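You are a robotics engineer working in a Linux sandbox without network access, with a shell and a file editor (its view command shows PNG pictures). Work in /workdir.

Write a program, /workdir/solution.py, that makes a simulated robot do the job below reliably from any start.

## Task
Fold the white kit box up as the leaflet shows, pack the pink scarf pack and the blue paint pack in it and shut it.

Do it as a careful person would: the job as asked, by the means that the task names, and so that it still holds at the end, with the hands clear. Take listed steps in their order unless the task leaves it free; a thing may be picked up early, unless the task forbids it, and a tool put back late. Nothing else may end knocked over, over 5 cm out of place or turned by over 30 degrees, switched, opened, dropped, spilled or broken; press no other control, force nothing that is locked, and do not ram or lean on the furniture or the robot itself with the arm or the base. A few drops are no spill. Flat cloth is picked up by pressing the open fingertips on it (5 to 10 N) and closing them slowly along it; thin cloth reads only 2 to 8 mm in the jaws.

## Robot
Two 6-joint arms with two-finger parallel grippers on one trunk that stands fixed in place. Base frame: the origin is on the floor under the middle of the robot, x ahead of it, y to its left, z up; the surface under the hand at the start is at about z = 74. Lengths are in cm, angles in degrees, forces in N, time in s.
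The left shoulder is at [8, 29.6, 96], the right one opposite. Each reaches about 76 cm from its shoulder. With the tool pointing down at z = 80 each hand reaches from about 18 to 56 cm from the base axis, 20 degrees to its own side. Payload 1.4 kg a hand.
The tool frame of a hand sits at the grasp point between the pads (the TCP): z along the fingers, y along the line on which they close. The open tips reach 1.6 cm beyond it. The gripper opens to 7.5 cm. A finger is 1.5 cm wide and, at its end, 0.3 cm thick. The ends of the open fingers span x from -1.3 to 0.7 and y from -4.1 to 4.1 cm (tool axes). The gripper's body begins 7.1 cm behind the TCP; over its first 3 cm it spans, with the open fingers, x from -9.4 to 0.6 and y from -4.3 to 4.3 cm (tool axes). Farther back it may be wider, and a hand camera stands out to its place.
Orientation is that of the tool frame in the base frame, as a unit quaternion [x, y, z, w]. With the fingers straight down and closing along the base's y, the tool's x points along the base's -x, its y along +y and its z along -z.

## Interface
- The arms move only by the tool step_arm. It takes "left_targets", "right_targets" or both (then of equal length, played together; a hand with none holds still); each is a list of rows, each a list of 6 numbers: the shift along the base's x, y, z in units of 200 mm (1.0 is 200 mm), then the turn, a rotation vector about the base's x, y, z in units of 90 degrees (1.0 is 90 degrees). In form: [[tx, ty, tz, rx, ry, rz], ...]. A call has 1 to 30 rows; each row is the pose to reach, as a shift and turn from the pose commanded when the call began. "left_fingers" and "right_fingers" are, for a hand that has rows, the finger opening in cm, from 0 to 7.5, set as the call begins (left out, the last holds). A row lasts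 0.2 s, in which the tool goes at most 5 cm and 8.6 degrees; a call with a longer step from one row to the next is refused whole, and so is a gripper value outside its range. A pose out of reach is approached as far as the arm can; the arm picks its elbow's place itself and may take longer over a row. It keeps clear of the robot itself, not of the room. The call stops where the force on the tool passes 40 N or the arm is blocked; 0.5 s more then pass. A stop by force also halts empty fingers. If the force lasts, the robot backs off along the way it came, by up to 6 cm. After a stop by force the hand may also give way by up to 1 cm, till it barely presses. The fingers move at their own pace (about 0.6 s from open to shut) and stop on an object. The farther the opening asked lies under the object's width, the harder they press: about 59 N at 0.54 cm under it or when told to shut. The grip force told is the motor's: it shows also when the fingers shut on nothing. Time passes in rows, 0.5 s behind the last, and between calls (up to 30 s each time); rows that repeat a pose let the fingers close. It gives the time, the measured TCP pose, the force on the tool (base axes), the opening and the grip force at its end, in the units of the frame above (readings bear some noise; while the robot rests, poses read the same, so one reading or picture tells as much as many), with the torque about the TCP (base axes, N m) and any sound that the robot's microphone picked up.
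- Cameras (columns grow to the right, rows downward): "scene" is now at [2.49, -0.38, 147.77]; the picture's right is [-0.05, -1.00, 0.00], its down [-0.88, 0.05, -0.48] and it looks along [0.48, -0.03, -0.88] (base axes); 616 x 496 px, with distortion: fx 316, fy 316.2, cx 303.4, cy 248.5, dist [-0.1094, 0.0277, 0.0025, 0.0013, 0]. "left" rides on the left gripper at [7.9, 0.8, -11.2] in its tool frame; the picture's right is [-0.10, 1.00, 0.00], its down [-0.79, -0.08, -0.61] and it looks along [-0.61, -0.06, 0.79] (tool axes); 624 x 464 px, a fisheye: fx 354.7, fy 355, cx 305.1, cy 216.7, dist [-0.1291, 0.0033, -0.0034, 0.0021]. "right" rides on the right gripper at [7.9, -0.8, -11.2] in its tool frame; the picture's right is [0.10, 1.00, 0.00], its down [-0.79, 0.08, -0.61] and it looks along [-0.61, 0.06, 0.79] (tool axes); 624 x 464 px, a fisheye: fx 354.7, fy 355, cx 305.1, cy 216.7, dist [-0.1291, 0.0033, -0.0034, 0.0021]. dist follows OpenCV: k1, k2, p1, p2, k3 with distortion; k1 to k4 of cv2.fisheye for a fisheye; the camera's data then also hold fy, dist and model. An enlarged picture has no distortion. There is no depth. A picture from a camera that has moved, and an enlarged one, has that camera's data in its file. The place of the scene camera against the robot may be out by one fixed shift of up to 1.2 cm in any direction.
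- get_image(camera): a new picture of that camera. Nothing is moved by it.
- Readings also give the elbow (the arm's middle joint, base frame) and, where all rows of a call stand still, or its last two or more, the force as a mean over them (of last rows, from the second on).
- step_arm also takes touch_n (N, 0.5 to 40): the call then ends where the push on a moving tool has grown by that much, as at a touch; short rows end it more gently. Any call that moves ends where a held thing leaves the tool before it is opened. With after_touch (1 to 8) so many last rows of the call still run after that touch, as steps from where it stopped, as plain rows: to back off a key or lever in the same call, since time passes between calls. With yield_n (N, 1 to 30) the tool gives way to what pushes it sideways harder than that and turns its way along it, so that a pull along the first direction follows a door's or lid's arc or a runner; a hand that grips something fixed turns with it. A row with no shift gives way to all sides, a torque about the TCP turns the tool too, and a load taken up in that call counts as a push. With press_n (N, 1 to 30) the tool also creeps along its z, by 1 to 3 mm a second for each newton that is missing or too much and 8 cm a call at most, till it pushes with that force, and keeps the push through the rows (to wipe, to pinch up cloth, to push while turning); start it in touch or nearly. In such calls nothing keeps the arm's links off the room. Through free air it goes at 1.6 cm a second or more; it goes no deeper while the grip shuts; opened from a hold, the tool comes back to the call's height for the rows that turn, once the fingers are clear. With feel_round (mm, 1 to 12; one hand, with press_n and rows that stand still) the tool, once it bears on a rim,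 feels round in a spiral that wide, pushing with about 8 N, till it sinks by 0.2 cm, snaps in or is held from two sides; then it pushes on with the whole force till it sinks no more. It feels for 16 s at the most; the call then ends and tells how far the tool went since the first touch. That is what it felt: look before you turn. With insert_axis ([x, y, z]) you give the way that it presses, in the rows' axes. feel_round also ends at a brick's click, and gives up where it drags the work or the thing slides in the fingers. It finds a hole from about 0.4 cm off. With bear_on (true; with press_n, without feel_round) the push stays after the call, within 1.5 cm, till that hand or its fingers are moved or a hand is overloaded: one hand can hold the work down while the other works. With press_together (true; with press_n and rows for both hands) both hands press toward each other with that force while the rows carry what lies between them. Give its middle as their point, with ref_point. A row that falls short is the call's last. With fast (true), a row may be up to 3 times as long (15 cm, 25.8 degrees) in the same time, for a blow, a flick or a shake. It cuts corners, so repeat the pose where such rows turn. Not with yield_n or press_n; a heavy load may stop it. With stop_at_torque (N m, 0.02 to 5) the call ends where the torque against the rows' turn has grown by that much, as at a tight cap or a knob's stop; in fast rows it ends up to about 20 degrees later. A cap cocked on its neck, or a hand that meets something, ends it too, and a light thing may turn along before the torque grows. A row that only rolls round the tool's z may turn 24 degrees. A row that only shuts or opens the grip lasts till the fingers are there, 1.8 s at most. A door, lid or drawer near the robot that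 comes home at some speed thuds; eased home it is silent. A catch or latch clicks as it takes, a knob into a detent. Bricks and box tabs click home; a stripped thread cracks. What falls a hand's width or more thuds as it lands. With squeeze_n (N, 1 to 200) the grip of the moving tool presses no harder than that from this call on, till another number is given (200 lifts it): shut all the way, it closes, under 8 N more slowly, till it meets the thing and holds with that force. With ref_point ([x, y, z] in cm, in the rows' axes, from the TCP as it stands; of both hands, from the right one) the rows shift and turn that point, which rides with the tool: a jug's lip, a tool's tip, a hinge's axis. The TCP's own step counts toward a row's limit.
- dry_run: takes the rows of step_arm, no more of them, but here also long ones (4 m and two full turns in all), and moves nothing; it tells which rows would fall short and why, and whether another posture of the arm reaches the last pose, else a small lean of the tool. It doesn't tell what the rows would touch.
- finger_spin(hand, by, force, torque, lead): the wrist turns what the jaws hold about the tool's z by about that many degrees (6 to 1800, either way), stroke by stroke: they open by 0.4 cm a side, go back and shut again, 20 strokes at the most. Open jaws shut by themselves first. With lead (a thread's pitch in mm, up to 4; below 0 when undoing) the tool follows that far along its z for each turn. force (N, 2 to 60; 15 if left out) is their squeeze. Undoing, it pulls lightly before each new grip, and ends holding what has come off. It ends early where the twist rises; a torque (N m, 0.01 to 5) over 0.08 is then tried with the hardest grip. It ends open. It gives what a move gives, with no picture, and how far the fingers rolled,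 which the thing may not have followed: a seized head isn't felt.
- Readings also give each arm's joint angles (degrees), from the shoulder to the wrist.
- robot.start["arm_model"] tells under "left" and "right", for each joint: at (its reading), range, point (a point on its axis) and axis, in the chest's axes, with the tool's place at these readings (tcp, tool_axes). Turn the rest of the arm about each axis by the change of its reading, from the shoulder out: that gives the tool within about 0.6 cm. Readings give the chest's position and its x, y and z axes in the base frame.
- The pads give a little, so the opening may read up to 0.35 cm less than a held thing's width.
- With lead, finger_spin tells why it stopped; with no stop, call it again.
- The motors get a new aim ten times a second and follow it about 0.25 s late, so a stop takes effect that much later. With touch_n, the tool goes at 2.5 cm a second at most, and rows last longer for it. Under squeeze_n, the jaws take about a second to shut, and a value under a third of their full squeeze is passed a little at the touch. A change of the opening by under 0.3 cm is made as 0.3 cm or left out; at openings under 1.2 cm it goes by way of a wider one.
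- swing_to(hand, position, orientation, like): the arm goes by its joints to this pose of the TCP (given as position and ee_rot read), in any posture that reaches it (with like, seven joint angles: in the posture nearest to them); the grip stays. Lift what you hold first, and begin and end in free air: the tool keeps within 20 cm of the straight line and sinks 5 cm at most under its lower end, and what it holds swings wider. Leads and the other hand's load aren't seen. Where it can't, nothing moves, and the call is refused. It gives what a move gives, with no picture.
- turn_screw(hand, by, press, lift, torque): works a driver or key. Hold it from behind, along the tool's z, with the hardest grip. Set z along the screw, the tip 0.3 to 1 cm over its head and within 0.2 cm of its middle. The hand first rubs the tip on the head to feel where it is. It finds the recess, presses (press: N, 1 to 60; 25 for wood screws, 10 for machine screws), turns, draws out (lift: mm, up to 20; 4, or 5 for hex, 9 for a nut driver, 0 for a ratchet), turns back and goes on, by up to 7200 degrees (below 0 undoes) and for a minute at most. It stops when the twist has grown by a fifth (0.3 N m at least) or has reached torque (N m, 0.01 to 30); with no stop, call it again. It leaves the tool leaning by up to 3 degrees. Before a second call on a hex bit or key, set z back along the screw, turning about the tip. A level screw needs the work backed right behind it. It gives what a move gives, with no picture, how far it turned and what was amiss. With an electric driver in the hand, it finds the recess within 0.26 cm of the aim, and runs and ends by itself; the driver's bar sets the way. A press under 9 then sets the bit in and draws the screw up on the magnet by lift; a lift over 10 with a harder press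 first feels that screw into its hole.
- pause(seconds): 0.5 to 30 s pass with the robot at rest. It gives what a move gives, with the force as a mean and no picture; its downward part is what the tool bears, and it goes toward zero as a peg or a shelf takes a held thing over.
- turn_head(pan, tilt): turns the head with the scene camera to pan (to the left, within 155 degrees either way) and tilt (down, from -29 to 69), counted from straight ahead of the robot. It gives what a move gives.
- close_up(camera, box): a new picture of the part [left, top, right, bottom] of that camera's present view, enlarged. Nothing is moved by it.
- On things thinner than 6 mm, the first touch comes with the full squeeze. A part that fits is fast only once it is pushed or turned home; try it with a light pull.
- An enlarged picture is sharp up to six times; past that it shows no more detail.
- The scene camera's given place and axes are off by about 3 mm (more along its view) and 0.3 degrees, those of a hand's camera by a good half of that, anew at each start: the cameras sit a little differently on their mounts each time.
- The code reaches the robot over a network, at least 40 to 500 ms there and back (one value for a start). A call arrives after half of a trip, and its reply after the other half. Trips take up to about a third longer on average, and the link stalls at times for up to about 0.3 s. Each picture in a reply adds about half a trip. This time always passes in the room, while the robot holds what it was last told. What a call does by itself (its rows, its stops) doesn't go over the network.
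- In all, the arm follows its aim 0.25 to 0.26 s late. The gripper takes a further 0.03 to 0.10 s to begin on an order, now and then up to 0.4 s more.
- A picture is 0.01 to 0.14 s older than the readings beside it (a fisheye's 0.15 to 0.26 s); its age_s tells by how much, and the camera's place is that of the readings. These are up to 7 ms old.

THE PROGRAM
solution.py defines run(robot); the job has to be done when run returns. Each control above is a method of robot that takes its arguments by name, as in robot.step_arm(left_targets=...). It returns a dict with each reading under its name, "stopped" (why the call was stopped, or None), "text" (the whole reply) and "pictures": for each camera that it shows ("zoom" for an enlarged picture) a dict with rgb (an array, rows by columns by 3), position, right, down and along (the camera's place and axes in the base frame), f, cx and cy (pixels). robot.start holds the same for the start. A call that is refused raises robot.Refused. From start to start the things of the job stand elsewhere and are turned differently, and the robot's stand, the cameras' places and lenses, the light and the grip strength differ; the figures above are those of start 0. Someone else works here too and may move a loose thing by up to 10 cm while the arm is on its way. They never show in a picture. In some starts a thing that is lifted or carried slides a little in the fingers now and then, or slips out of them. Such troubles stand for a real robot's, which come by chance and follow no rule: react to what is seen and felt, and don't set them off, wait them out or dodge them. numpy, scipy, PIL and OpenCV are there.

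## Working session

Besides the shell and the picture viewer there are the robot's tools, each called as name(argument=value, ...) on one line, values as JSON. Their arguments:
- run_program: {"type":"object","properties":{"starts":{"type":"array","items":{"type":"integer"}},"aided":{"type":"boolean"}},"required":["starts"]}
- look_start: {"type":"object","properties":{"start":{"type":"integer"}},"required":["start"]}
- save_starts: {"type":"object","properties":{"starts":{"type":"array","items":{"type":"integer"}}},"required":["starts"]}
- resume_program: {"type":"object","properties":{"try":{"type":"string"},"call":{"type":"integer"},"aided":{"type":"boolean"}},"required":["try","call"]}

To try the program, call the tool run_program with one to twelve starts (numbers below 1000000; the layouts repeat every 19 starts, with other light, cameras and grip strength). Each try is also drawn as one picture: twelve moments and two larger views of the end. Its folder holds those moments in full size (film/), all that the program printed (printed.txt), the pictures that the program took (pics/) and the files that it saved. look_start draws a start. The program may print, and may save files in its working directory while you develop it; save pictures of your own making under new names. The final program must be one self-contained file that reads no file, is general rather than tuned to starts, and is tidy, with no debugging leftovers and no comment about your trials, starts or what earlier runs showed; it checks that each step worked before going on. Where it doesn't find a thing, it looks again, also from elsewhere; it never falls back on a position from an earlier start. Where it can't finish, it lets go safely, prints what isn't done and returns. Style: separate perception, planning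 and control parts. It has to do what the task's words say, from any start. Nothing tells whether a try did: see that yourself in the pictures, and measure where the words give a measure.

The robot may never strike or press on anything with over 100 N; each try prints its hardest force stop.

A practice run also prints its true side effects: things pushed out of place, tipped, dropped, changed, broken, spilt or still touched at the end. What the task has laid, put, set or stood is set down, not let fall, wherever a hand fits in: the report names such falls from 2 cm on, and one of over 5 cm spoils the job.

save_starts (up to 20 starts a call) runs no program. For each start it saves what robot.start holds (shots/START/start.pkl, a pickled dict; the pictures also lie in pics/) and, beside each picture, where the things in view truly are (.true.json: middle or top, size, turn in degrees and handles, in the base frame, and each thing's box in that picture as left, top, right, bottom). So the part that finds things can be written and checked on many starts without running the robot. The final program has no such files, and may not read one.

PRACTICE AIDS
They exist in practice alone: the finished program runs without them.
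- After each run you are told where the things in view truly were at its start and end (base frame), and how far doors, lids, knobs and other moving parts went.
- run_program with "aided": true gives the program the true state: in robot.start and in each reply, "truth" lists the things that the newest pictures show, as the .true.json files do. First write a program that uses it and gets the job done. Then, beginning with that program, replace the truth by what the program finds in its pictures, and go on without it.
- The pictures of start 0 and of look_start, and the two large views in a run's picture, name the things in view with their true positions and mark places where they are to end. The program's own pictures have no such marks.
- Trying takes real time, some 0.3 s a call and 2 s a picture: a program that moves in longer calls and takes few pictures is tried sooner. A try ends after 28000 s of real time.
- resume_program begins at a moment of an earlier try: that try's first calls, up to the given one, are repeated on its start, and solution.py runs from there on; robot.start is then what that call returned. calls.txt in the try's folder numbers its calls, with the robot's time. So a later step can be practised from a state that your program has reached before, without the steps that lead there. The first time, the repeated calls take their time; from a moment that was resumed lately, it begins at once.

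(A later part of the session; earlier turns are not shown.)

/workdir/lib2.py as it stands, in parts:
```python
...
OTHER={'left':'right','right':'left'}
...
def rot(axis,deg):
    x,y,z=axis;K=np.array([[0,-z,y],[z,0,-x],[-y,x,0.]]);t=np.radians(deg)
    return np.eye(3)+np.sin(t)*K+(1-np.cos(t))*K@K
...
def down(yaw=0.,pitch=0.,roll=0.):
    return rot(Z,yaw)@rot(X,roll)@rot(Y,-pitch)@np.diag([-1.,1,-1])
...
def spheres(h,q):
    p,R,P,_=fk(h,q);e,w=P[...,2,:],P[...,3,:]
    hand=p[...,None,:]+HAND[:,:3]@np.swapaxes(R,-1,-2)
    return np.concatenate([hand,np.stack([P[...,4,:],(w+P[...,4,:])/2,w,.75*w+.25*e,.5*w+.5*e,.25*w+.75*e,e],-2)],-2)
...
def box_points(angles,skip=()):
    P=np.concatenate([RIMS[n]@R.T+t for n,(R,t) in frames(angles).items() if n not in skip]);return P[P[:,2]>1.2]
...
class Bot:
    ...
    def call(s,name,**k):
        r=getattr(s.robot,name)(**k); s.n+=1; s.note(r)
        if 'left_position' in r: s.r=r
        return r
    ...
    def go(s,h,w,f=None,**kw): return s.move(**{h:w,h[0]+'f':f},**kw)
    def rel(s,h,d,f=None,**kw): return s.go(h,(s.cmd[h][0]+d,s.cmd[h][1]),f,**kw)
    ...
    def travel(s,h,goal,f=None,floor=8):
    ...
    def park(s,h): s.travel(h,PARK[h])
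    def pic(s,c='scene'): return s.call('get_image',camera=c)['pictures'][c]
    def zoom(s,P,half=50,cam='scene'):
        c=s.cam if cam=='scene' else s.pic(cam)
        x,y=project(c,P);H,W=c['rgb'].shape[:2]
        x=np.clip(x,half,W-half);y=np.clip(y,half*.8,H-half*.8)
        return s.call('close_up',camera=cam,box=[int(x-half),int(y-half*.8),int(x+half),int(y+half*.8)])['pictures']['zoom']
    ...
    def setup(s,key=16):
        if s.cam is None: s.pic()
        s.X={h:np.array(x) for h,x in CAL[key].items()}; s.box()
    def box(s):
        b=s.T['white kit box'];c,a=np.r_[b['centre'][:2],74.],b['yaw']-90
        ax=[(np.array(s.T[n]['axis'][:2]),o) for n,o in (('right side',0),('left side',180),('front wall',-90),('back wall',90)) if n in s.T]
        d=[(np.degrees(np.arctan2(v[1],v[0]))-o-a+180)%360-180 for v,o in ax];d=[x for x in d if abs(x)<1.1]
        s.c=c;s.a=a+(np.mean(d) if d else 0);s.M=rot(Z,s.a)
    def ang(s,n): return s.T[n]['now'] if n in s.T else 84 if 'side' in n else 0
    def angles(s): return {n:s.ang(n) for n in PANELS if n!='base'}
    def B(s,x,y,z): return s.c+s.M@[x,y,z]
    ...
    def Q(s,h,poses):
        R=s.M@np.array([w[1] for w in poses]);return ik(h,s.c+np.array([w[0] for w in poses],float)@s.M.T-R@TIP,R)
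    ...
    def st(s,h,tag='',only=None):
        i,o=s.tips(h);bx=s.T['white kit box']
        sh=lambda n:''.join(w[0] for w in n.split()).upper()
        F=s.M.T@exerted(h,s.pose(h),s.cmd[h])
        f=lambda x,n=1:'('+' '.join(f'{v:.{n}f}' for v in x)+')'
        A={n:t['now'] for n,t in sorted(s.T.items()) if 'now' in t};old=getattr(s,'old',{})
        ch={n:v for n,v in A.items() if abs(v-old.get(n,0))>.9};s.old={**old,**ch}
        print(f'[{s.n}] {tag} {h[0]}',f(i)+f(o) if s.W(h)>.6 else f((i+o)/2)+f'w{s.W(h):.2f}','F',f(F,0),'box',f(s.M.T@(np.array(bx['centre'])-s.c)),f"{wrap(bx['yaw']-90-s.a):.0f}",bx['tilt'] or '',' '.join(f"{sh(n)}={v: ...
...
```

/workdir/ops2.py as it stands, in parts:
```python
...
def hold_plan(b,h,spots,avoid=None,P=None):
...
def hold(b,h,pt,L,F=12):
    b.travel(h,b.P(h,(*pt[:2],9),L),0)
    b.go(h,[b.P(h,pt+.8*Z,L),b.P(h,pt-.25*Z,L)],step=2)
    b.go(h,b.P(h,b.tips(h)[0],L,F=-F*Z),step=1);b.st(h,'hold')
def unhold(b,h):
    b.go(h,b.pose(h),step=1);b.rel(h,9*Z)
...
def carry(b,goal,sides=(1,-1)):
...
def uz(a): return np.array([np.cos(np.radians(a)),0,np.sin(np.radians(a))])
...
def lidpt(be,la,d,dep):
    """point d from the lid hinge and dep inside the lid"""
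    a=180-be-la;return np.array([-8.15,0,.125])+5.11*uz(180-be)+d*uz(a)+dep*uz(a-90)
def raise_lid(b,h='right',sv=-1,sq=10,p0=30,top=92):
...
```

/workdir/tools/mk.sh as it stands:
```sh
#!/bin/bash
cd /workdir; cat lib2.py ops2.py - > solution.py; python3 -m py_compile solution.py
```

resume_program(try="043_start16", call=290, aided=true)

```text
start 16: the program crashed; ended at 1035 s after 195 calls; force stops 0; side effects: kit box left dust is still touched; paint pack is still touched; picture: runs/044_start16/film.png
truly, at the start (base frame, cm): white kit box middle [40.0, -0.3, 74.1], turned 141.0 degrees; pink scarf pack middle [65.1, -1.8, 75.0], turned 87.0 degrees; white kit box inside top [39.9, -0.4, 74.3], turned 141.0 degrees; blue paint pack middle [65.9, 16.3, 74.9], turned -165.0 degrees; white kit box back wall middle [33.3, -8.7, 74.1], turned to -0.0 degrees (shut 90.0, open 0.0); white kit box right front ear middle [38.0, 15.1, 74.1], turned to -0.0 degrees (shut 90.0, open 0.0); white kit box lid middle [26.9, -16.6, 74.1], turned to 0.0 degrees (shut 90.0, open 0.0); white kit box right back ear middle [24.6, -1.6, 74.1], turned to 0.0 degrees (shut 90.0, open 0.0); white kit box right side middle [31.2, 6.7, 74.1], turned to 0.0 degrees (shut 90.0, open 0.0); white kit box left back ear middle [42.0, -15.7, 74.1], turned to 0.0 degrees (shut 90.0, open 0.0); white kit box right lid wing middle [18.7, -10.5, 74.1], turned to 0.0 degrees (shut 90.0, open 0.0); white kit box left lid wing middle [34.6, -23.3, 74.1], turned to 0.0 degrees (shut 90.0, open 0.0); white kit box front wall middle [46.7, 8.0, 74.1], turned to -0.0 degrees (shut 90.0, open 0.0); white kit box wall top middle [48.5, 10.3, 74.1], turned to -0.0 degrees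 (shut 90.0, open 0.0); white kit box inner wall middle [50.3, 12.5, 74.1], turned to -0.0 degrees (shut 90.0, open 0.0); white kit box lid flap middle [20.8, -24.2, 74.1], turned to 0.0 degrees (shut 90.0, open 0.0)
truly, at the end (base frame, cm): white kit box middle [50.8, 15.8, 74.4], turned 142.0 degrees; pink scarf pack middle [48.7, 13.2, 75.7], turned 142.0 degrees; white kit box inside top [50.7, 15.7, 74.6], turned 142.0 degrees; blue paint pack middle [52.5, 17.7, 75.4], turned 141.0 degrees; white kit box left lid wing middle [45.9, -4.0, 82.3], turned to 89.3 degrees (shut 90.0, open 0.0); white kit box inner wall middle [55.4, 21.8, 76.7], turned to 85.2 degrees (shut 90.0, open 0.0); white kit box wall top middle [55.7, 22.2, 79.2], turned to 93.9 degrees (shut 90.0, open 0.0); white kit box front wall middle [55.8, 22.4, 76.7], turned to 89.5 degrees (shut 90.0, open 0.0); white kit box left side middle [57.7, 10.6, 77.0], turned to 89.6 degrees (shut 90.0, open 0.0); white kit box lid flap middle [35.8, -3.7, 86.1], turned to 97.0 degrees (shut 90.0, open 0.0); white kit box lid middle [38.9, 0.4, 80.4], turned to 10.4 degrees (shut 90.0, open 0.0); white kit box right side middle [44.0, 21.2, 77.0], turned to 89.5 degrees (shut 90.0, open 0.0); white kit box left back ear middle [50.5, 5.8, 77.2], turned to 81.4 degrees (shut 90.0, open 0.0); white kit box right back ear middle [41.2, 12.9, 77.2], turned to 80.9 degrees (shut 90.0, open 0.0); white kit box back wall middle [44.4, 7.5, 75.6], turned to 19.1 degrees (shut 90.0, open 0.0); white kit box right lid wing middle [32.7, 6.1, 82.3], turned to 84.1 degrees (shut 90.0, open 0.0)
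truly, parts that move: white kit box back wall turns from 90 (shut) to 0 (open) degrees: -0 at the start, -2 to 19.1 on the way, 19.1 at the end; white kit box right front ear turns from 90 (shut) to 0 (open) degrees: -0 at the start, -0 to 89.6 on the way, 89.6 at the end; white kit box lid turns from 90 (shut) to 0 (open) degrees: 0 at the start, -1 to 10.4 on the way, 10.4 at the end; white kit box right back ear turns from 90 (shut) to 0 (open) degrees: 0 at the start, 0 to 81.4 on the way, 80.9 at the end; white kit box right side turns from 90 (shut) to 0 (open) degrees: 0 at the start, 0 to 89.9 on the way, 89.5 at the end; white kit box left back ear turns from 90 (shut) to 0 (open) degrees: 0 at the start, 0 to 94.7 on the way, 81.4 at the end; white kit box right lid wing turns from 90 (shut) to 0 (open) degrees: 0 at the start, 0 to 141.8 on the way, 84.1 at the end; white kit box left lid wing turns from 90 (shut) to 0 (open) degrees: 0 at the start, 0 to 148.1 on the way, 89.3 at the end
0.1 0.2) 0  LLW=30
[151] pinch r (-21.8 -8.8 2.3)w0.21 F (-0 0 -1) box (0.5 -1.0 0.1) -1  LLW=90
[152] over r (-21.8 -7.1 2.1)w0.21 F (-0 -0 -1) box (0.4 -0.7 0.1) -1  LLW=121
[156] done r (-21.9 -9.7 7.8)(-21.9 -7.2 7.8) F (-0 0 1) box (0.3 -0.5 0.1) -2  LLW=69
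astride 68.7 8.0 6.489516347689606
[158] down r (-22.3 -11.0 1.1)(-22.3 -3.7 0.1) F (0 -2 -9) box (0.0 0.0 0.2) 0  
[167] held r (-22.2 -6.6 1.3)(-22.2 -4.5 0.3) F (-0 1 -10) box (-0.1 -0.1 0.2) 0  LLW=140
[172] done r (-22.2 -10.0 7.8)(-22.1 -3.7 6.8) F (-0 0 0) box (0.1 0.2 0.1) -1  LLW=83
astride 83.3 13.63699238521297 5.812942867027698
[174] down r (-22.3 -10.1 1.7)(-22.3 -3.5 0.2) F (1 -2 -9) box (0.0 0.0 0.2) -0  
[181] held r (-22.2 -6.3 1.3)(-22.2 -4.3 0.3) F (0 1 -10) box (0.1 -0.1 0.2) -0  LLW=148
[186] done r (-22.1 -9.9 7.7)(-22.1 -3.7 6.7) F (0 0 1) box (0.1 0.1 0.2) -0  LLW=88
MARK 188
hold left 0 [ 3.   -3.    2.05] (15, -15, -45)
[191] hold l (3.1 -2.7 1.5)w0.00 F (-0 -0 -6) box (0.0 0.0 0.2) 0  
[194] pinch r (-24.0 -8.3 2.4)w0.29 F (0 -0 -1) box (0.0 0.0 0.1) 0  LLW=89
[195] up r (-20.6 -8.2 10.1)w0.29 F (0 0 2) box (0.0 0.0 0.4) -1 2 BW=19 L=10
Traceback (most recent call last):
  File "solution.py", line 237, in run
    try: exp(b)
         ~~~^^^
  File "solution.py", line 489, in exp
    raise_lid(b)
    ~~~~~~~~~^^^
  File "solution.py", line 459, in raise_lid
    b.go(h,[P(be,min(be/2,8)) for be in np.linspace(a0,a1,4)[1:]],step=2);b.st(h,'up')
            ~^^^^^^^^^^^^^^^^
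  File "solution.py", line 453, in P
    L=down(0,p0*(1-be/top) if pitch is None else pitch);return b.P(h,lidpt(be,la,d,dep)+v-up*L[:,2],L,at)
                                                               ~~~^^^^^^^^^^^^^^^^^^^^^^^^^^^^^^^^^^^^^^^
  File "solution.py", line 220, in P
    return s.aim(h,s.B(*pt)-R@at,R,None if F is None else s.M@F,at if fat is None else np.array(fat,float))
           ~~~~~^^^^^^^^^^^^^^^^^^^^^^^^^^^^^^^^^^^^^^^^^^^^^^^^^^^^^^^^^^^^^^^^^^^^^^^^^^^^^^^^^^^^^^^^^^^
  File "solution.py", line 213, in aim
    if np.isnan(q).any(): raise RuntimeError(f'unreachable {h} {p} {R}')
                          ^^^^^^^^^^^^^^^^^^^^^^^^^^^^^^^^^^^^^^^^^^^^^^
RuntimeError: unreachable right [49.88  0.93 90.8 ] [[-0.6  -0.8   0.11]
 [-0.78  0.61  0.14]
 [-0.18  0.   -0.98]]
```

```bash
cd /workdir && cut -c1-130 runs/044_start16/printed.txt | grep -v -E "seat|down|astride" | head -52; tools/mk.sh <<'E'
def exp(b):
    b.setup(16);b.st('left')
    carry(b,(42,5,60));b.park('left');b.park('right');b.pic();b.box();print('MARK',b.n)
    raise_lid(b,p0=25)
    b.zoom(b.B(-10,0,8),70)
E
```

```text
[0]  l (5.6 28.7 22.4)(8.0 30.5 22.3) F (0 0 0) box (0.0 0.0 0.2) 1  FW=90 IW=85 RBE=81 RFE=90 RS=90 WT=94
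lid flap (23.5, 'left', -1, 5, array([-28.56,   0.  ,   0.  ]))
[4] rolled l (-29.9 0.5 3.1)(-26.9 0.6 -0.0) F (-1 -0 -16) box (-0.2 -0.0 0.2) 1  LF=8
[6] done l (-33.5 0.1 7.1)(-26.1 0.1 7.1) F (0 0 -1) box (-0.2 -0.0 0.1) 1  
[10] rolled l (-30.2 0.3 2.9)(-27.6 0.3 0.1) F (1 1 -15) box (1.0 -0.0 0.1) 0  LF=53
[12] done l (-33.5 0.1 7.0)(-26.0 0.1 7.0) F (0 0 -0) box (1.0 -0.0 0.1) 0  LF=31
   !! stopped in row 2 (left hand): the held thing left the tool; the commanded pose is now the measured one
[16] STOP left p [31.93 -9.02 78.15] p-cmd [-0.29 -1.73  0.55] stopped in row 2 (left hand): the held thing left the tool; the com
[16] pinch l (-30.0 -0.5 2.1)w0.21 F (0 0 0) box (-1.4 -0.5 0.1) 0  LF=89
[17] over l (-27.5 -0.3 1.7)w0.21 F (0 0 -1) box (0.0 -1.2 0.2) -2  LF=121
[21] done l (-29.9 0.0 7.6)(-27.4 -0.0 7.6) F (-0 -0 1) box (0.0 -1.1 0.1) -2  LF=69
[33] held l (-26.7 0.4 0.6)(-24.8 0.4 0.2) F (2 0 -11) box (0.0 0.0 0.1) -0  LF=162
[38] done l (-29.8 0.2 7.9)(-24.1 0.2 6.7) F (0 0 1) box (0.2 -0.1 0.2) -0  LF=97
right lid wing (23.5, 'right', 1, 5, array([-22. ,   8.2,   0. ]))
[43] rolled r (-22.5 6.5 0.0)(-22.5 9.6 3.2) F (1 2 -16) box (0.0 0.1 0.2) -1  RLW=9
[45] done r (-22.0 5.7 6.9)(-22.0 13.1 7.0) F (-0 -0 0) box (0.0 0.1 0.2) -1  
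[49] rolled r (-22.5 6.7 0.0)(-22.5 9.9 3.4) F (1 1 -15) box (0.0 0.0 0.2) -0  RLW=66
[51] done r (-22.1 5.8 6.7)(-22.1 13.1 6.8) F (0 -0 1) box (0.1 -0.2 0.1) 1  RLW=30
[55] pinch r (-21.8 8.2 2.5)w0.21 F (-0 1 -3) box (0.3 0.4 0.2) 1  LBE=82 RLW=89
[56] over r (-21.9 7.0 1.9)w0.21 F (-0 1 -2) box (0.3 0.4 0.2) 1  RLW=121
[60] done r (-22.1 7.0 7.8)(-22.1 9.6 7.8) F (0 -0 1) box (0.3 0.2 0.1) 1  RLW=68
[71] held r (-22.3 4.8 0.2)(-22.2 6.8 1.3) F (-0 -1 -10) box (-0.1 0.1 0.2) -0  RLW=136
[76] done r (-21.9 3.8 6.9)(-21.9 10.1 7.9) F (-0 -0 1) box (-0.1 -0.1 0.1) -0  RLW=81
[86] held r (-22.2 4.6 0.2)(-22.1 6.7 1.3) F (-0 -1 -10) box (0.1 0.1 0.2) -0  RLW=139
[91] done r (-22.0 3.7 6.8)(-22.1 10.0 7.9) F (-0 -0 0) box (0.0 0.0 0.1) -0  RLW=83
[101] held r (-22.3 4.5 0.2)(-22.3 6.5 1.3) F (-0 -1 -10) box (0.0 0.0 0.2) -0  RLW=141
[106] done r (-22.2 3.8 6.7)(-22.2 10.1 7.7) F (-0 -0 1) box (0.1 -0.1 0.1) -0  RLW=84
[115] held r (-22.2 4.5 0.2)(-22.2 6.6 1.3) F (-0 -1 -10) box (-0.1 0.1 0.2) -0  RLW=142
[120] done r (-22.1 3.8 6.7)(-22.1 10.1 7.7) F (-0 -0 1) box (0.0 0.0 0.2) -0  RLW=84
[129] held r (-22.3 4.6 0.2)(-22.3 6.6 1.3) F (-0 -1 -10) box (-0.1 0.1 0.2) -0  RLW=139
[134] done r (-22.1 3.8 6.8)(-22.1 10.1 7.8) F (-0 -0 1) box (0.0 0.0 0.1) 1  RLW=84
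left lid wing (23.5, 'right', -1, 5, array([-22. ,  -8.2,   0. ]))
[139] rolled r (-22.2 -9.2 3.5)(-22.2 -6.0 0.1) F (0 -2 -15) box (0.0 0.0 0.2) 1  LLW=8
[141] done r (-22.0 -12.6 7.2)(-21.9 -5.2 7.2) F (-0 -0 -1) box (0.1 -0.1 0.2) 1  
[145] rolled r (-22.1 -9.1 3.3)(-22.1 -6.0 0.1) F (0 -2 -16) box (-0.1 -0.1 0.2) 0  LLW=28
[147] done r (-22.1 -12.6 7.2)(-22.0 -5.2 7.2) F (-0 -0 -1) box (-0.1 -0.1 0.2) 0  
[151] pinch r (-21.8 -8.8 2.3)w0.21 F (-0 0 -1) box (0.5 -1.0 0.1) -1  LLW=90
[152] over r (-21.8 -7.1 2.1)w0.21 F (-0 -0 -1) box (0.4 -0.7 0.1) -1  LLW=121
[156] done r (-21.9 -9.7 7.8)(-21.9 -7.2 7.8) F (-0 0 1) box (0.3 -0.5 0.1) -2  LLW=69
[167] held r (-22.2 -6.6 1.3)(-22.2 -4.5 0.3) F (-0 1 -10) box (-0.1 -0.1 0.2) 0  LLW=140
[172] done r (-22.2 -10.0 7.8)(-22.1 -3.7 6.8) F (-0 0 0) box (0.1 0.2 0.1) -1  LLW=83
[181] held r (-22.2 -6.3 1.3)(-22.2 -4.3 0.3) F (0 1 -10) box (0.1 -0.1 0.2) -0  LLW=148
[186] done r (-22.1 -9.9 7.7)(-22.1 -3.7 6.7) F (0 0 1) box (0.1 0.1 0.2) -0  LLW=88
MARK 188
hold left 0 [ 3.   -3.    2.05] (15, -15, -45)
[191] hold l (3.1 -2.7 1.5)w0.00 F (-0 -0 -6) box (0.0 0.0 0.2) 0  
[194] pinch r (-24.0 -8.3 2.4)w0.29 F (0 -0 -1) box (0.0 0.0 0.1) 0  LLW=89
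[195] up r (-20.6 -8.2 10.1)w0.29 F (0 0 2) box (0.0 0.0 0.4) -1 2 BW=19 L=10
Traceback (most recent call last):
```

resume_program(try="044_start16", call=478, aided=true)

```text
start 16: the program crashed; ended at 1056 s after 17 calls; force stops 0; side effects: kit box left dust is still touched; paint pack is still touched; kit box flap is still touched; picture: runs/045_start16/film.png
truly, at the start (base frame, cm): white kit box middle [40.0, -0.3, 74.1], turned 141.0 degrees; pink scarf pack middle [65.1, -1.8, 75.0], turned 87.0 degrees; white kit box inside top [39.9, -0.4, 74.3], turned 141.0 degrees; blue paint pack middle [65.9, 16.3, 74.9], turned -165.0 degrees; white kit box back wall middle [33.3, -8.7, 74.1], turned to -0.0 degrees (shut 90.0, open 0.0); white kit box right front ear middle [38.0, 15.1, 74.1], turned to -0.0 degrees (shut 90.0, open 0.0); white kit box lid middle [26.9, -16.6, 74.1], turned to 0.0 degrees (shut 90.0, open 0.0); white kit box right back ear middle [24.6, -1.6, 74.1], turned to 0.0 degrees (shut 90.0, open 0.0); white kit box right side middle [31.2, 6.7, 74.1], turned to 0.0 degrees (shut 90.0, open 0.0); white kit box left back ear middle [42.0, -15.7, 74.1], turned to 0.0 degrees (shut 90.0, open 0.0); white kit box right lid wing middle [18.7, -10.5, 74.1], turned to 0.0 degrees (shut 90.0, open 0.0); white kit box left lid wing middle [34.6, -23.3, 74.1], turned to 0.0 degrees (shut 90.0, open 0.0); white kit box front wall middle [46.7, 8.0, 74.1], turned to -0.0 degrees (shut 90.0, open 0.0); white kit box wall top middle [48.5, 10.3, 74.1], turned to -0.0 degrees (shut 90.0, open 0.0); white kit box inner wall middle [50.3, 12.5, 74.1], turned to -0.0 degrees (shut 90.0, open 0.0); white kit box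 lid flap middle [20.8, -24.2, 74.1], turned to 0.0 degrees (shut 90.0, open 0.0)
truly, at the end (base frame, cm): white kit box middle [42.3, 5.5, 74.4], turned 150.0 degrees; pink scarf pack middle [40.5, 2.6, 75.7], turned 150.0 degrees; white kit box inside top [42.2, 5.3, 74.6], turned 150.0 degrees; blue paint pack middle [43.7, 7.6, 75.4], turned 149.0 degrees; white kit box left lid wing middle [42.6, -10.6, 86.5], turned to 89.1 degrees (shut 90.0, open 0.0); white kit box inner wall middle [46.0, 12.0, 76.8], turned to 89.5 degrees (shut 90.0, open 0.0); white kit box wall top middle [46.3, 12.4, 79.3], turned to 89.7 degrees (shut 90.0, open 0.0); white kit box front wall middle [46.4, 12.6, 76.7], turned to 89.4 degrees (shut 90.0, open 0.0); white kit box left side middle [49.9, 1.2, 77.0], turned to 89.1 degrees (shut 90.0, open 0.0); white kit box lid flap middle [33.8, -9.4, 92.7], turned to 97.0 degrees (shut 90.0, open 0.0); white kit box lid middle [34.7, -7.8, 85.2], turned to 11.6 degrees (shut 90.0, open 0.0); white kit box left back ear middle [43.4, -4.3, 77.3], turned to 86.0 degrees (shut 90.0, open 0.0); white kit box right side middle [34.8, 9.9, 77.0], turned to 89.1 degrees (shut 90.0, open 0.0); white kit box back wall middle [37.4, -3.1, 76.6], turned to 46.7 degrees (shut 90.0, open 0.0); white kit box right back ear middle [33.3, 1.5, 77.3], turned to 86.0 degrees (shut 90.0, open 0.0); white kit box right lid wing middle [28.1, -2.3, 86.5], turned to 84.1 degrees (shut 90.0, open 0.0)
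truly, parts that move: white kit box back wall turns from 90 (shut) to 0 (open) degrees: -0 at the start, -0.4 to 46.7 on the way, 46.7 at the end; white kit box right front ear turns from 90 (shut) to 0 (open) degrees: -0 at the start, -0 to 89.6 on the way, 89.6 at the end; white kit box lid turns from 90 (shut) to 0 (open) degrees: 0 at the start, -0.2 to 11.6 on the way, 11.6 at the end; white kit box right back ear turns from 90 (shut) to 0 (open) degrees: 0 at the start, 0 to 86 on the way, 86 at the end; white kit box right side turns from 90 (shut) to 0 (open) degrees: 0 at the start, 0 to 89.7 on the way, 89.1 at the end; white kit box left back ear turns from 90 (shut) to 0 (open) degrees: 0 at the start, 0 to 86 on the way, 86 at the end; white kit box right lid wing turns from 90 (shut) to 0 (open) degrees: 0 at the start, 0 to 141.8 on the way, 84.1 at the end; white kit box left lid wing turns from 90 (shut) to 0 (open) degrees: 0 at the start, 0 to 148.1 on the way, 89.1 at the end
[0]  l (1.7 29.3 22.3)(6.1 33.1 22.2) F (0 0 0) box (0.0 0.0 0.2) 0  FW=90 IW=85 LLW=88 LF=97 RBE=81 RFE=90 RLW=84 RS=90 WT=94
carry 25.0 left [0.   8.66 2.72]
carried [42.3  5.3 74. ] 60.113473059575966
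MARK 9
hold left -1 [ 3.   -3.    2.05] (15, 0, -60)
[12] hold l (3.0 -2.9 1.8)w0.00 F (0 0 -7) box (0.0 0.0 0.1) -0  LBE=81 LS=90
[15] pinch r (-24.1 -8.2 2.4)w0.26 F (0 -0 -1) box (0.1 0.0 0.1) -0  LLW=90
[16] up r (-20.5 -8.1 10.3)w0.29 F (0 0 3) box (0.0 0.1 0.4) -0 2 BW=20 L=10
[17] up r (-13.9 -8.2 14.9)w0.26 F (2 0 1) box (0.2 0.1 0.4) -0 2 BW=47 IW=90 LBE=86 LLW=89 L=12 RBE=86 WT=90
Traceback (most recent call last):
  File "solution.py", line 237, in run
    try: exp(b)
         ~~~^^^
  File "solution.py", line 487, in exp
    raise_lid(b,p0=25)
    ~~~~~~~~~^^^^^^^^^
  File "solution.py", line 459, in raise_lid
    b.go(h,[P(be,min(be/2,8)) for be in np.linspace(a0,a1,4)[1:]],step=2);b.st(h,'up')
            ~^^^^^^^^^^^^^^^^
  File "solution.py", line 453, in P
    L=down(0,p0*(1-be/top) if pitch is None else pitch);return b.P(h,lidpt(be,la,d,dep)+v-up*L[:,2],L,at)
                                                               ~~~^^^^^^^^^^^^^^^^^^^^^^^^^^^^^^^^^^^^^^^
  File "solution.py", line 220, in P
    return s.aim(h,s.B(*pt)-R@at,R,None if F is None else s.M@F,at if fat is None else np.array(fat,float))
           ~~~~~^^^^^^^^^^^^^^^^^^^^^^^^^^^^^^^^^^^^^^^^^^^^^^^^^^^^^^^^^^^^^^^^^^^^^^^^^^^^^^^^^^^^^^^^^^^
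  File "solution.py", line 213, in aim
    if np.isnan(q).any(): raise RuntimeError(f'unreachable {h} {p} {R}')
                          ^^^^^^^^^^^^^^^^^^^^^^^^^^^^^^^^^^^^^^^^^^^^^^
RuntimeError: unreachable right [46.4  -4.19 91.21] [[-0.5  -0.87  0.03]
 [-0.87  0.5   0.04]
 [-0.05  0.   -1.  ]]
```

```bash
cd /workdir && cat >> ops2.py <<'E'
def raise_lid(b,h='right',sv=-1,sq=10,p0=30,p1=20,top=75):
    b.box();d,dep=11.3,2.9;v=sv*(8.2+dep*np.cos(np.radians(b.ang('left lid wing' if sv<0 else 'right lid wing'))))*Y
    at=np.array([0,0,.7])
    def P(be,la=0,up=0,pitch=None): 
        L=down(0,p0+(p1-p0)*be/top if pitch is None else pitch);return b.P(h,lidpt(be,la,d,dep)+v-up*L[:,2],L,at)
    path=[(lidpt(be,0,d,dep)+v,down(0,p0+(p1-p0)*be/top)) for be in np.linspace(0,top,6)]
    o=OTHER[h];H=hold_plan(b,o,[(3,y,2.05) for y in (-3,0,3)],spheres(h,b.Q(h,path)),np.r_[box_points(b.angles()),box_points({**b.angles(),'back wall':90,'lid':15})])
    hold(b,o,*H,F=9)
    b.travel(h,P(0,0,5),2.5,floor=6.5);b.go(h,P(0),step=2);b.go(h,P(0),0,squeeze_n=sq,hold=6);b.st(h,'pinch')
    b.go(h,[P(be,min(be/2,10)) for be in np.linspace(0,top,10)[1:]],step=2);b.st(h,'up')
    b.call('pause',seconds=10);r=.67*top-11
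    b.go(h,[P(be,10*(be-r)/(top-r),pitch=p1) for be in np.linspace(top,r,5)[1:]],step=2);b.st(h,'back')
    b.go(h,b.cmd[h],2,hold=2);b.st(h,'open');b.go(h,P(r,0,6,p1));b.st(h,'off')
def close_lid(b,h='right',flip=1,lean=32):
    b.box();be,la=b.ang('back wall'),b.ang('lid');L=rot(-Y,lean)@down(90*flip);z=L[:,2];n=np.cross(z,Y)*-1
    print('n',n);v=0*Y
    def hook(be,la,gap=0,up=0): return b.P(h,lidpt(be,la,15.4,-.1)+v+(2.5-up)*z-(.55+gap)*n,L)
    def tip(be,la,d=12.9,R=0,N=0): return b.P(h,lidpt(be,la,d,-.35)+v,L,F=-R*uz(180-be-la)+N*uz(90-be-la))
    b.travel(h,hook(be,la,1.5,6),0);b.go(h,[hook(be,la,1.5),hook(be,la)],step=2);b.st(h,'hook')
    b.go(h,[hook(be+(58-be)*k,la+(8-la)*k) for k in (.5,1)],step=1.5);b.st(h,'ramp')
    b.go(h,[tip(x,10,R=1) for x in (65,72,80)],step=1.5);b.st(h,'up')
    o=OTHER[h];unhold(b,o);b.park(o);b.st(h,'alone')
    for path in ([(88,12),(90,20),(90,30)],[(90,40),(88,50)],[(86,62),(84,72)],[(84,78),(84,84)],[(86,88),(90,90)]):
        b.go(h,[tip(*x,R=2*np.sin(np.radians(sum(x))),N=1) for x in path],step=1.5);b.st(h,str(path[-1]))
    for N in (4,8,14):
        b.go(h,tip(90,90,N=N),step=1);b.st(h,f'N{N}')
    b.call('pause',seconds=10)
    b.go(h,tip(90,90),step=1);b.rel(h,3*Z,step=1);b.st(h,'up3');b.rel(h,6*Z,step=1);b.st(h,'up9');b.park(h);b.st(h,'parked')
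E
tools/mk.sh <<'E'
def exp(b):
    b.setup(16);b.st('left')
    raise_lid(b);print('MARK',b.n)
    close_lid(b)
    b.zoom(b.B(0,0,5),50)
E
```

```text
(no output)
```

resume_program(try="045_start16", call=487, aided=true)

```text
start 16: the program ran to its end; ended at 1119 s after 33 calls; force stops 0; side effects: none; picture: runs/046_start16/film.png
truly, at the start (base frame, cm): white kit box middle [40.0, -0.3, 74.1], turned 141.0 degrees; pink scarf pack middle [65.1, -1.8, 75.0], turned 87.0 degrees; white kit box inside top [39.9, -0.4, 74.3], turned 141.0 degrees; blue paint pack middle [65.9, 16.3, 74.9], turned -165.0 degrees; white kit box back wall middle [33.3, -8.7, 74.1], turned to -0.0 degrees (shut 90.0, open 0.0); white kit box right front ear middle [38.0, 15.1, 74.1], turned to -0.0 degrees (shut 90.0, open 0.0); white kit box lid middle [26.9, -16.6, 74.1], turned to 0.0 degrees (shut 90.0, open 0.0); white kit box right back ear middle [24.6, -1.6, 74.1], turned to 0.0 degrees (shut 90.0, open 0.0); white kit box right side middle [31.2, 6.7, 74.1], turned to 0.0 degrees (shut 90.0, open 0.0); white kit box left back ear middle [42.0, -15.7, 74.1], turned to 0.0 degrees (shut 90.0, open 0.0); white kit box right lid wing middle [18.7, -10.5, 74.1], turned to 0.0 degrees (shut 90.0, open 0.0); white kit box left lid wing middle [34.6, -23.3, 74.1], turned to 0.0 degrees (shut 90.0, open 0.0); white kit box front wall middle [46.7, 8.0, 74.1], turned to -0.0 degrees (shut 90.0, open 0.0); white kit box wall top middle [48.5, 10.3, 74.1], turned to -0.0 degrees (shut 90.0, open 0.0); white kit box inner wall middle [50.3, 12.5, 74.1], turned to -0.0 degrees (shut 90.0, open 0.0); white kit box lid flap middle [20.8, -24.2,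 74.1], turned to 0.0 degrees (shut 90.0, open 0.0)
truly, at the end (base frame, cm): white kit box middle [42.1, 5.8, 74.1], turned 149.0 degrees; pink scarf pack middle [40.2, 2.9, 75.3], turned 149.0 degrees; white kit box inside top [42.0, 5.7, 74.3], turned 149.0 degrees; blue paint pack middle [43.5, 7.6, 75.2], turned 147.0 degrees; white kit box lid flap middle [29.4, -15.2, 85.9], turned to 97.7 degrees (shut 90.0, open 0.0); kit box leaflet middle [49.0, -30.0, 87.3], turned -132.0 degrees; white kit box left lid wing middle [39.6, -14.3, 82.2], turned to 88.3 degrees (shut 90.0, open 0.0); white kit box lid middle [32.1, -10.7, 80.3], turned to 5.8 degrees (shut 90.0, open 0.0); white kit box right front ear middle [41.2, 15.5, 76.7], turned to 89.6 degrees (shut 90.0, open 0.0); white kit box right side middle [34.6, 10.3, 76.7], turned to 89.2 degrees (shut 90.0, open 0.0); white kit box right lid wing middle [25.3, -5.7, 82.2], turned to 84.1 degrees (shut 90.0, open 0.0); white kit box wall top middle [46.1, 12.5, 79.3], turned to 89.6 degrees (shut 90.0, open 0.0); white kit box front wall middle [46.3, 12.8, 76.7], turned to 89.4 degrees (shut 90.0, open 0.0); white kit box inner wall middle [45.9, 12.2, 76.7], turned to 89.6 degrees (shut 90.0, open 0.0); white kit box right back ear middle [32.8, 1.8, 76.7], turned to 82.7 degrees (shut 90.0, open 0.0); white kit box left front ear middle [51.1, 9.6, 76.7], turned to 89.6 degrees (shut 90.0, open 0.0)
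truly, parts that move: white kit box back wall turns from 90 (shut) to 0 (open) degrees: -0 at the start, -0 to 60.9 on the way, 25.5 at the end; white kit box right front ear turns from 90 (shut) to 0 (open) degrees: -0 at the start, -0 to 89.6 on the way, 89.6 at the end; white kit box lid turns from 90 (shut) to 0 (open) degrees: 0 at the start, -0.2 to 13 on the way, 5.8 at the end; white kit box right back ear turns from 90 (shut) to 0 (open) degrees: 0 at the start, 0 to 87.4 on the way, 82.7 at the end; white kit box right side turns from 90 (shut) to 0 (open) degrees: 0 at the start, 0 to 89.7 on the way, 89.2 at the end; white kit box left back ear turns from 90 (shut) to 0 (open) degrees: 0 at the start, 0 to 87.4 on the way, 82.6 at the end; white kit box right lid wing turns from 90 (shut) to 0 (open) degrees: 0 at the start, 0 to 84.1 on the way, 84.1 at the end; white kit box left lid wing turns from 90 (shut) to 0 (open) degrees: 0 at the start, 0 to 89.8 on the way, 88.3 at the end
[0]  l (20.1 27.4 22.1)(22.7 29.1 22.0) F (0 0 0) box (0.0 0.0 0.1) -0  IW=85 LBE=81 LLW=88 LF=97 RBE=81 RFE=90 RLW=84 RS=90 WT=94
hold left 25 [3.   0.   2.05] (15, -30, -15)
[3] hold l (3.3 0.1 1.7)w0.00 F (-0 0 -8) box (0.0 0.0 0.1) -0  LS=90
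[6] pinch r (-24.2 -8.3 2.3)w0.26 F (0 0 -1) box (0.0 0.0 0.1) -0  LLW=90
[7] up r (-11.2 -8.5 15.1)w0.26 F (5 0 -1) box (0.4 0.1 0.1) 1  BW=60 IW=90 LBE=87 LLW=86 L=8 LF=103 RBE=87 WT=90
[9] back r (-17.3 -8.3 12.3)w0.29 F (-2 -1 -0) box (0.3 0.3 0.1) -0  BW=34 LBE=84 LLW=89 L=13 LF=100 RBE=84
[10] open r (-18.3 -9.2 12.1)(-18.3 -7.2 12.1) F (-0 -1 -0) box (0.3 0.4 0.1) -1  BW=25 LBE=83 LLW=88 L=5 LF=98 RBE=83
[11] off r (-20.8 -9.1 17.3)(-20.8 -7.1 17.3) F (-0 -0 1) box (0.3 0.4 0.1) -1  
MARK 11
n [-0.85  0.   -0.53]
[13] hook r (-24.8 0.1 7.8)w0.00 F (2 -0 -1) box (0.0 0.0 0.1) 0  BW=15 L=3 LF=134
[14] ramp r (-15.5 0.0 16.6)w0.00 F (0 -0 -0) box (0.0 0.0 0.1) 0  BW=26 L=6 LF=98
[15] up r (-9.9 0.2 17.5)w0.00 F (0 -0 -0) box (0.0 0.0 0.1) 0  
[18] alone r (-9.9 0.2 17.5)w0.00 F (0 -0 -0) box (0.0 0.0 0.1) 0  
[19] (90, 30) r (-3.2 0.4 15.3)w0.00 F (0 -0 -1) box (0.0 0.0 0.1) 0  
[20] (88, 50) r (-0.2 0.2 12.9)w0.00 F (0 -0 -1) box (0.0 0.0 0.1) 0  
[21] (84, 72) r (2.0 0.2 9.9)w0.00 F (0 -0 -1) box (0.0 0.0 0.1) 0  
[22] (84, 84) r (3.2 0.1 7.5)w0.00 F (0 -0 -0) box (0.0 0.0 0.1) 0  
[23] (90, 90) r (4.1 0.2 5.0)w0.00 F (0 -0 -1) box (0.0 0.0 0.1) 0  
[24] N4 r (2.6 0.5 3.3)w0.00 F (1 -0 -1) box (0.0 0.0 0.1) 0  
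[25] N8 r (1.6 0.8 2.1)w0.00 F (0 -0 -3) box (0.0 0.0 0.1) 0  
[26] N14 r (1.3 0.8 1.8)w0.00 F (-0 0 -9) box (0.0 0.0 0.1) 0  
[29] up3 r (4.6 0.1 8.1)w0.00 F (-1 0 2) box (0.0 0.0 0.1) 0  
[30] up9 r (4.6 0.0 14.0)w0.00 F (-1 0 1) box (0.0 0.0 0.1) 0  
[32] parked r (-44.7 -10.8 22.4)w0.00 F (-0 0 0) box (0.0 0.0 0.1) 0
```

```bash
cd /workdir && sed -i 's/n=np.cross(z,Y)\*-1/n=np.cross(z,Y)/' ops2.py && tools/mk.sh <<'E'
def exp(b):
    b.setup(16);b.pic();b.cmd['left']=b.P('left',(3,0,1.7),down(-b.a,0)@rot(Z,0)) if 0 else b.cmd['left']
    close_lid(b)
    b.zoom(b.B(0,0,5),50)
E
```

```text
(no output)
```

resume_program(try="046_start16", call=498, aided=true)

```text
start 16: the program crashed; ended at 1071 s after 2 calls; force stops 0; side effects: paint pack is still touched; kit box roll is still touched; picture: runs/047_start16/film.png
truly, at the start (base frame, cm): white kit box middle [40.0, -0.3, 74.1], turned 141.0 degrees; pink scarf pack middle [65.1, -1.8, 75.0], turned 87.0 degrees; white kit box inside top [39.9, -0.4, 74.3], turned 141.0 degrees; blue paint pack middle [65.9, 16.3, 74.9], turned -165.0 degrees; white kit box back wall middle [33.3, -8.7, 74.1], turned to -0.0 degrees (shut 90.0, open 0.0); white kit box right front ear middle [38.0, 15.1, 74.1], turned to -0.0 degrees (shut 90.0, open 0.0); white kit box lid middle [26.9, -16.6, 74.1], turned to 0.0 degrees (shut 90.0, open 0.0); white kit box right back ear middle [24.6, -1.6, 74.1], turned to 0.0 degrees (shut 90.0, open 0.0); white kit box right side middle [31.2, 6.7, 74.1], turned to 0.0 degrees (shut 90.0, open 0.0); white kit box left back ear middle [42.0, -15.7, 74.1], turned to 0.0 degrees (shut 90.0, open 0.0); white kit box right lid wing middle [18.7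, -10.5, 74.1], turned to 0.0 degrees (shut 90.0, open 0.0); white kit box left lid wing middle [34.6, -23.3, 74.1], turned to 0.0 degrees (shut 90.0, open 0.0); white kit box front wall middle [46.7, 8.0, 74.1], turned to -0.0 degrees (shut 90.0, open 0.0); white kit box wall top middle [48.5, 10.3, 74.1], turned to -0.0 degrees (shut 90.0, open 0.0); white kit box inner wall middle [50.3, 12.5, 74.1], turned to -0.0 degrees (shut 90.0, open 0.0); white kit box lid flap middle [20.8, -24.2, 74.1], turned to 0.0 degrees (shut 90.0, open 0.0)
truly, at the end (base frame, cm): white kit box middle [42.1, 5.8, 74.1], turned 149.0 degrees; pink scarf pack middle [40.2, 2.9, 75.3], turned 149.0 degrees; white kit box inside top [42.0, 5.7, 74.3], turned 149.0 degrees; blue paint pack middle [43.5, 7.7, 75.2], turned 147.0 degrees; white kit box inner wall middle [45.9, 12.2, 76.7], turned to 89.6 degrees (shut 90.0, open 0.0); white kit box wall top middle [46.1, 12.5, 79.3], turned to 89.6 degrees (shut 90.0, open 0.0); white kit box front wall middle [46.3, 12.8, 76.7], turned to 89.4 degrees (shut 90.0, open 0.0); white kit box right side middle [34.6, 10.3, 76.7], turned to 89.2 degrees (shut 90.0, open 0.0); white kit box left side middle [49.5, 1.3, 76.7], turned to 89.2 degrees (shut 90.0, open 0.0); white kit box left lid wing middle [39.5, -14.5, 82.0], turned to 88.3 degrees (shut 90.0, open 0.0); white kit box lid flap middle [29.3, -15.4, 85.6], turned to 97.7 degrees (shut 90.0, open 0.0); white kit box right back ear middle [32.8, 1.8, 76.7], turned to 82.8 degrees (shut 90.0, open 0.0); white kit box left back ear middle [42.9, -4.2, 76.7], turned to 82.6 degrees (shut 90.0, open 0.0); white kit box back wall middle [36.7, -3.2, 75.2], turned to 24.7 degrees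 (shut 90.0, open 0.0); white kit box lid middle [32.0, -10.8, 80.1], turned to 5.3 degrees (shut 90.0, open 0.0); kit box leaflet middle [49.0, -30.0, 87.3], turned -132.0 degrees
truly, parts that move: white kit box back wall turns from 90 (shut) to 0 (open) degrees: -0 at the start, -0 to 60.9 on the way, 24.7 at the end; white kit box right front ear turns from 90 (shut) to 0 (open) degrees: -0 at the start, -0 to 89.6 on the way, 89.6 at the end; white kit box lid turns from 90 (shut) to 0 (open) degrees: 0 at the start, 0 to 13 on the way, 5.3 at the end; white kit box right back ear turns from 90 (shut) to 0 (open) degrees: 0 at the start, 0 to 87.4 on the way, 82.8 at the end; white kit box right side turns from 90 (shut) to 0 (open) degrees: 0 at the start, 0 to 89.7 on the way, 89.2 at the end; white kit box left back ear turns from 90 (shut) to 0 (open) degrees: 0 at the start, 0 to 87.4 on the way, 82.6 at the end; white kit box right lid wing turns from 90 (shut) to 0 (open) degrees: 0 at the start, 0 to 84.1 on the way, 84.1 at the end; white kit box left lid wing turns from 90 (shut) to 0 (open) degrees: 0 at the start, 0 to 89.8 on the way, 88.3 at the end
n [ 0.85 -0.    0.53]
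Traceback (most recent call last):
  File "solution.py", line 237, in run
    try: exp(b)
         ~~~^^^
  File "solution.py", line 514, in exp
    close_lid(b)
    ~~~~~~~~~^^^
  File "solution.py", line 502, in close_lid
    b.travel(h,hook(be,la,1.5,6),0);b.go(h,[hook(be,la,1.5),hook(be,la)],step=2);b.st(h,'hook')
               ~~~~^^^^^^^^^^^^^
  File "solution.py", line 500, in hook
    def hook(be,la,gap=0,up=0): return b.P(h,lidpt(be,la,15.4,-.1)+v+(2.5-up)*z-(.55+gap)*n,L)
                                       ~~~^^^^^^^^^^^^^^^^^^^^^^^^^^^^^^^^^^^^^^^^^^^^^^^^^^^^
  File "solution.py", line 220, in P
    return s.aim(h,s.B(*pt)-R@at,R,None if F is None else s.M@F,at if fat is None else np.array(fat,float))
           ~~~~~^^^^^^^^^^^^^^^^^^^^^^^^^^^^^^^^^^^^^^^^^^^^^^^^^^^^^^^^^^^^^^^^^^^^^^^^^^^^^^^^^^^^^^^^^^^
  File "solution.py", line 214, in aim
    if margin(q)<-2: raise RuntimeError(f'LIMIT {h} {q}')
                     ^^^^^^^^^^^^^^^^^^^^^^^^^^^^^^^^^^^^
RuntimeError: LIMIT right [  19.47  -38.22  162.69   29.75   70.36 -124.83]
```

```bash
cd /workdir && tools/mk.sh <<'E'
def exp(b):
    b.setup(16);b.pic()
    close_lid(b,flip=-1,lean=28)
    b.zoom(b.B(0,0,5),50)
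E
```

```text
(no output)
```

resume_program(try="046_start16", call=498, aided=true)

```text
start 16: the program ran to its end; ended at 1115 s after 23 calls; force stops 0; side effects: none; picture: runs/048_start16/film.png
truly, at the start (base frame, cm): white kit box middle [40.0, -0.3, 74.1], turned 141.0 degrees; pink scarf pack middle [65.1, -1.8, 75.0], turned 87.0 degrees; white kit box inside top [39.9, -0.4, 74.3], turned 141.0 degrees; blue paint pack middle [65.9, 16.3, 74.9], turned -165.0 degrees; white kit box back wall middle [33.3, -8.7, 74.1], turned to -0.0 degrees (shut 90.0, open 0.0); white kit box right front ear middle [38.0, 15.1, 74.1], turned to -0.0 degrees (shut 90.0, open 0.0); white kit box lid middle [26.9, -16.6, 74.1], turned to 0.0 degrees (shut 90.0, open 0.0); white kit box right back ear middle [24.6, -1.6, 74.1], turned to 0.0 degrees (shut 90.0, open 0.0); white kit box right side middle [31.2, 6.7, 74.1], turned to 0.0 degrees (shut 90.0, open 0.0); white kit box left back ear middle [42.0, -15.7, 74.1], turned to 0.0 degrees (shut 90.0, open 0.0); white kit box right lid wing middle [18.7, -10.5, 74.1], turned to 0.0 degrees (shut 90.0, open 0.0); white kit box left lid wing middle [34.6, -23.3, 74.1], turned to 0.0 degrees (shut 90.0, open 0.0); white kit box front wall middle [46.7, 8.0, 74.1], turned to -0.0 degrees (shut 90.0, open 0.0); white kit box wall top middle [48.5, 10.3, 74.1], turned to -0.0 degrees (shut 90.0, open 0.0); white kit box inner wall middle [50.3, 12.5, 74.1], turned to -0.0 degrees (shut 90.0, open 0.0); white kit box lid flap middle [20.8, -24.2, 74.1], turned to 0.0 degrees (shut 90.0, open 0.0)
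truly, at the end (base frame, cm): white kit box middle [56.7, 29.5, 74.1], turned 149.0 degrees; pink scarf pack middle [54.6, 26.3, 75.3], turned 149.0 degrees; white kit box inside top [56.6, 29.4, 74.3], turned 149.0 degrees; blue paint pack middle [57.8, 30.9, 75.2], turned 148.0 degrees; kit box leaflet middle [49.0, -30.0, 87.3], turned -132.0 degrees; white kit box right lid wing middle [40.2, 18.4, 82.8], turned to 84.1 degrees (shut 90.0, open 0.0); white kit box right side middle [49.2, 34.0, 76.7], turned to 89.1 degrees (shut 90.0, open 0.0); white kit box right back ear middle [47.4, 25.5, 76.7], turned to 83.2 degrees (shut 90.0, open 0.0); white kit box right front ear middle [55.8, 39.2, 76.7], turned to 89.6 degrees (shut 90.0, open 0.0); white kit box lid middle [46.9, 13.3, 81.0], turned to 6.5 degrees (shut 90.0, open 0.0); white kit box lid flap middle [44.4, 9.2, 86.9], turned to 97.7 degrees (shut 90.0, open 0.0); white kit box back wall middle [51.3, 20.6, 75.4], turned to 28.6 degrees (shut 90.0, open 0.0); white kit box wall top middle [60.7, 36.2, 79.3], turned to 89.6 degrees (shut 90.0, open 0.0); white kit box inner wall middle [60.5, 35.9, 76.7], turned to 89.6 degrees (shut 90.0, open 0.0); white kit box front wall middle [60.9, 36.5, 76.7], turned to 89.4 degrees (shut 90.0, open 0.0); white kit box left back ear middle [57.5, 19.5, 76.7], turned to 83.2 degrees (shut 90.0, open 0.0)
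truly, parts that move: white kit box back wall turns from 90 (shut) to 0 (open) degrees: -0 at the start, -0 to 72.3 on the way, 28.6 at the end; white kit box right front ear turns from 90 (shut) to 0 (open) degrees: -0 at the start, -0 to 89.6 on the way, 89.6 at the end; white kit box lid turns from 90 (shut) to 0 (open) degrees: 0 at the start, 0 to 18.6 on the way, 6.5 at the end; white kit box right back ear turns from 90 (shut) to 0 (open) degrees: 0 at the start, 0 to 88.3 on the way, 83.2 at the end; white kit box right side turns from 90 (shut) to 0 (open) degrees: 0 at the start, 0 to 89.2 on the way, 89.1 at the end; white kit box left back ear turns from 90 (shut) to 0 (open) degrees: 0 at the start, 0 to 87.6 on the way, 83.2 at the end; white kit box right lid wing turns from 90 (shut) to 0 (open) degrees: 0 at the start, 0 to 84.1 on the way, 84.1 at the end; white kit box left lid wing turns from 90 (shut) to 0 (open) degrees: 0 at the start, 0 to 88.3 on the way, 88.2 at the end
n [ 0.88 -0.    0.47]
[4] hook r (-25.5 -0.0 7.6)w0.00 F (2 0 -1) box (0.0 0.0 0.1) 0  BW=25 FW=89 IW=90 LBE=83 LLW=88 LS=89 L=5 LF=98 RBE=83 RFE=90 RLW=84 RS=89 WT=90
[5] ramp r (-16.8 -0.1 15.9)w0.00 F (1 0 -1) box (0.0 0.0 0.1) 0  LBE=87 L=13 RBE=87
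[6] up r (-10.1 -0.0 17.7)w0.00 F (2 0 -2) box (0.0 0.0 0.1) 0  BW=72 L=16 RBE=88
[9] alone r (-10.1 -0.0 17.8)w0.00 F (2 0 -2) box (6.4 0.0 0.2) 0  BW=57 L=12 RBE=87
[10] (90, 30) r (-3.2 0.0 15.6)w0.00 F (1 0 -1) box (10.0 0.0 0.2) 0  BW=63 L=13
[11] (88, 50) r (0.4 -0.2 14.5)w0.00 F (3 1 -3) box (13.8 -0.1 0.1) 0  BW=61 L=15
[12] (84, 72) r (2.5 -0.1 11.1)w0.00 F (3 0 -3) box (14.8 -0.1 0.1) 0  BW=63
[13] (84, 84) r (4.7 -0.4 10.7)w0.00 F (4 1 -6) box (17.3 -0.3 0.1) 0  BW=58 L=19
[14] (90, 90) r (4.9 -0.3 6.1)w0.00 F (2 0 -3) box (26.1 -0.3 0.1) 0  BW=38 LBE=85 L=8 RBE=85
[15] N4 r (3.0 0.1 3.9)w0.00 F (2 0 -2) box (27.0 -0.3 0.1) 0  BW=30 LBE=84 L=7 LF=99 RBE=84
[16] N8 r (1.0 0.4 1.7)w0.00 F (1 0 -2) box (27.4 -0.3 0.1) -1  BW=24 LBE=83 L=6
[17] N14 r (-0.8 0.6 -0.1)w0.00 F (1 1 -4) box (27.4 -0.3 0.1) -1  BW=21 L=4 LF=98
[20] up3 r (4.5 -0.2 8.1)w0.00 F (1 0 1) box (27.8 -0.2 0.1) 0  BW=31 LBE=84 L=9
[21] up9 r (4.6 -0.1 14.2)w0.00 F (0 0 1) box (27.8 -0.2 0.1) 0  BW=29 L=6
[22] parked r (-44.6 -11.0 22.7)w0.00 F (0 -0 -1) box (27.8 -0.2 0.1) 0
```

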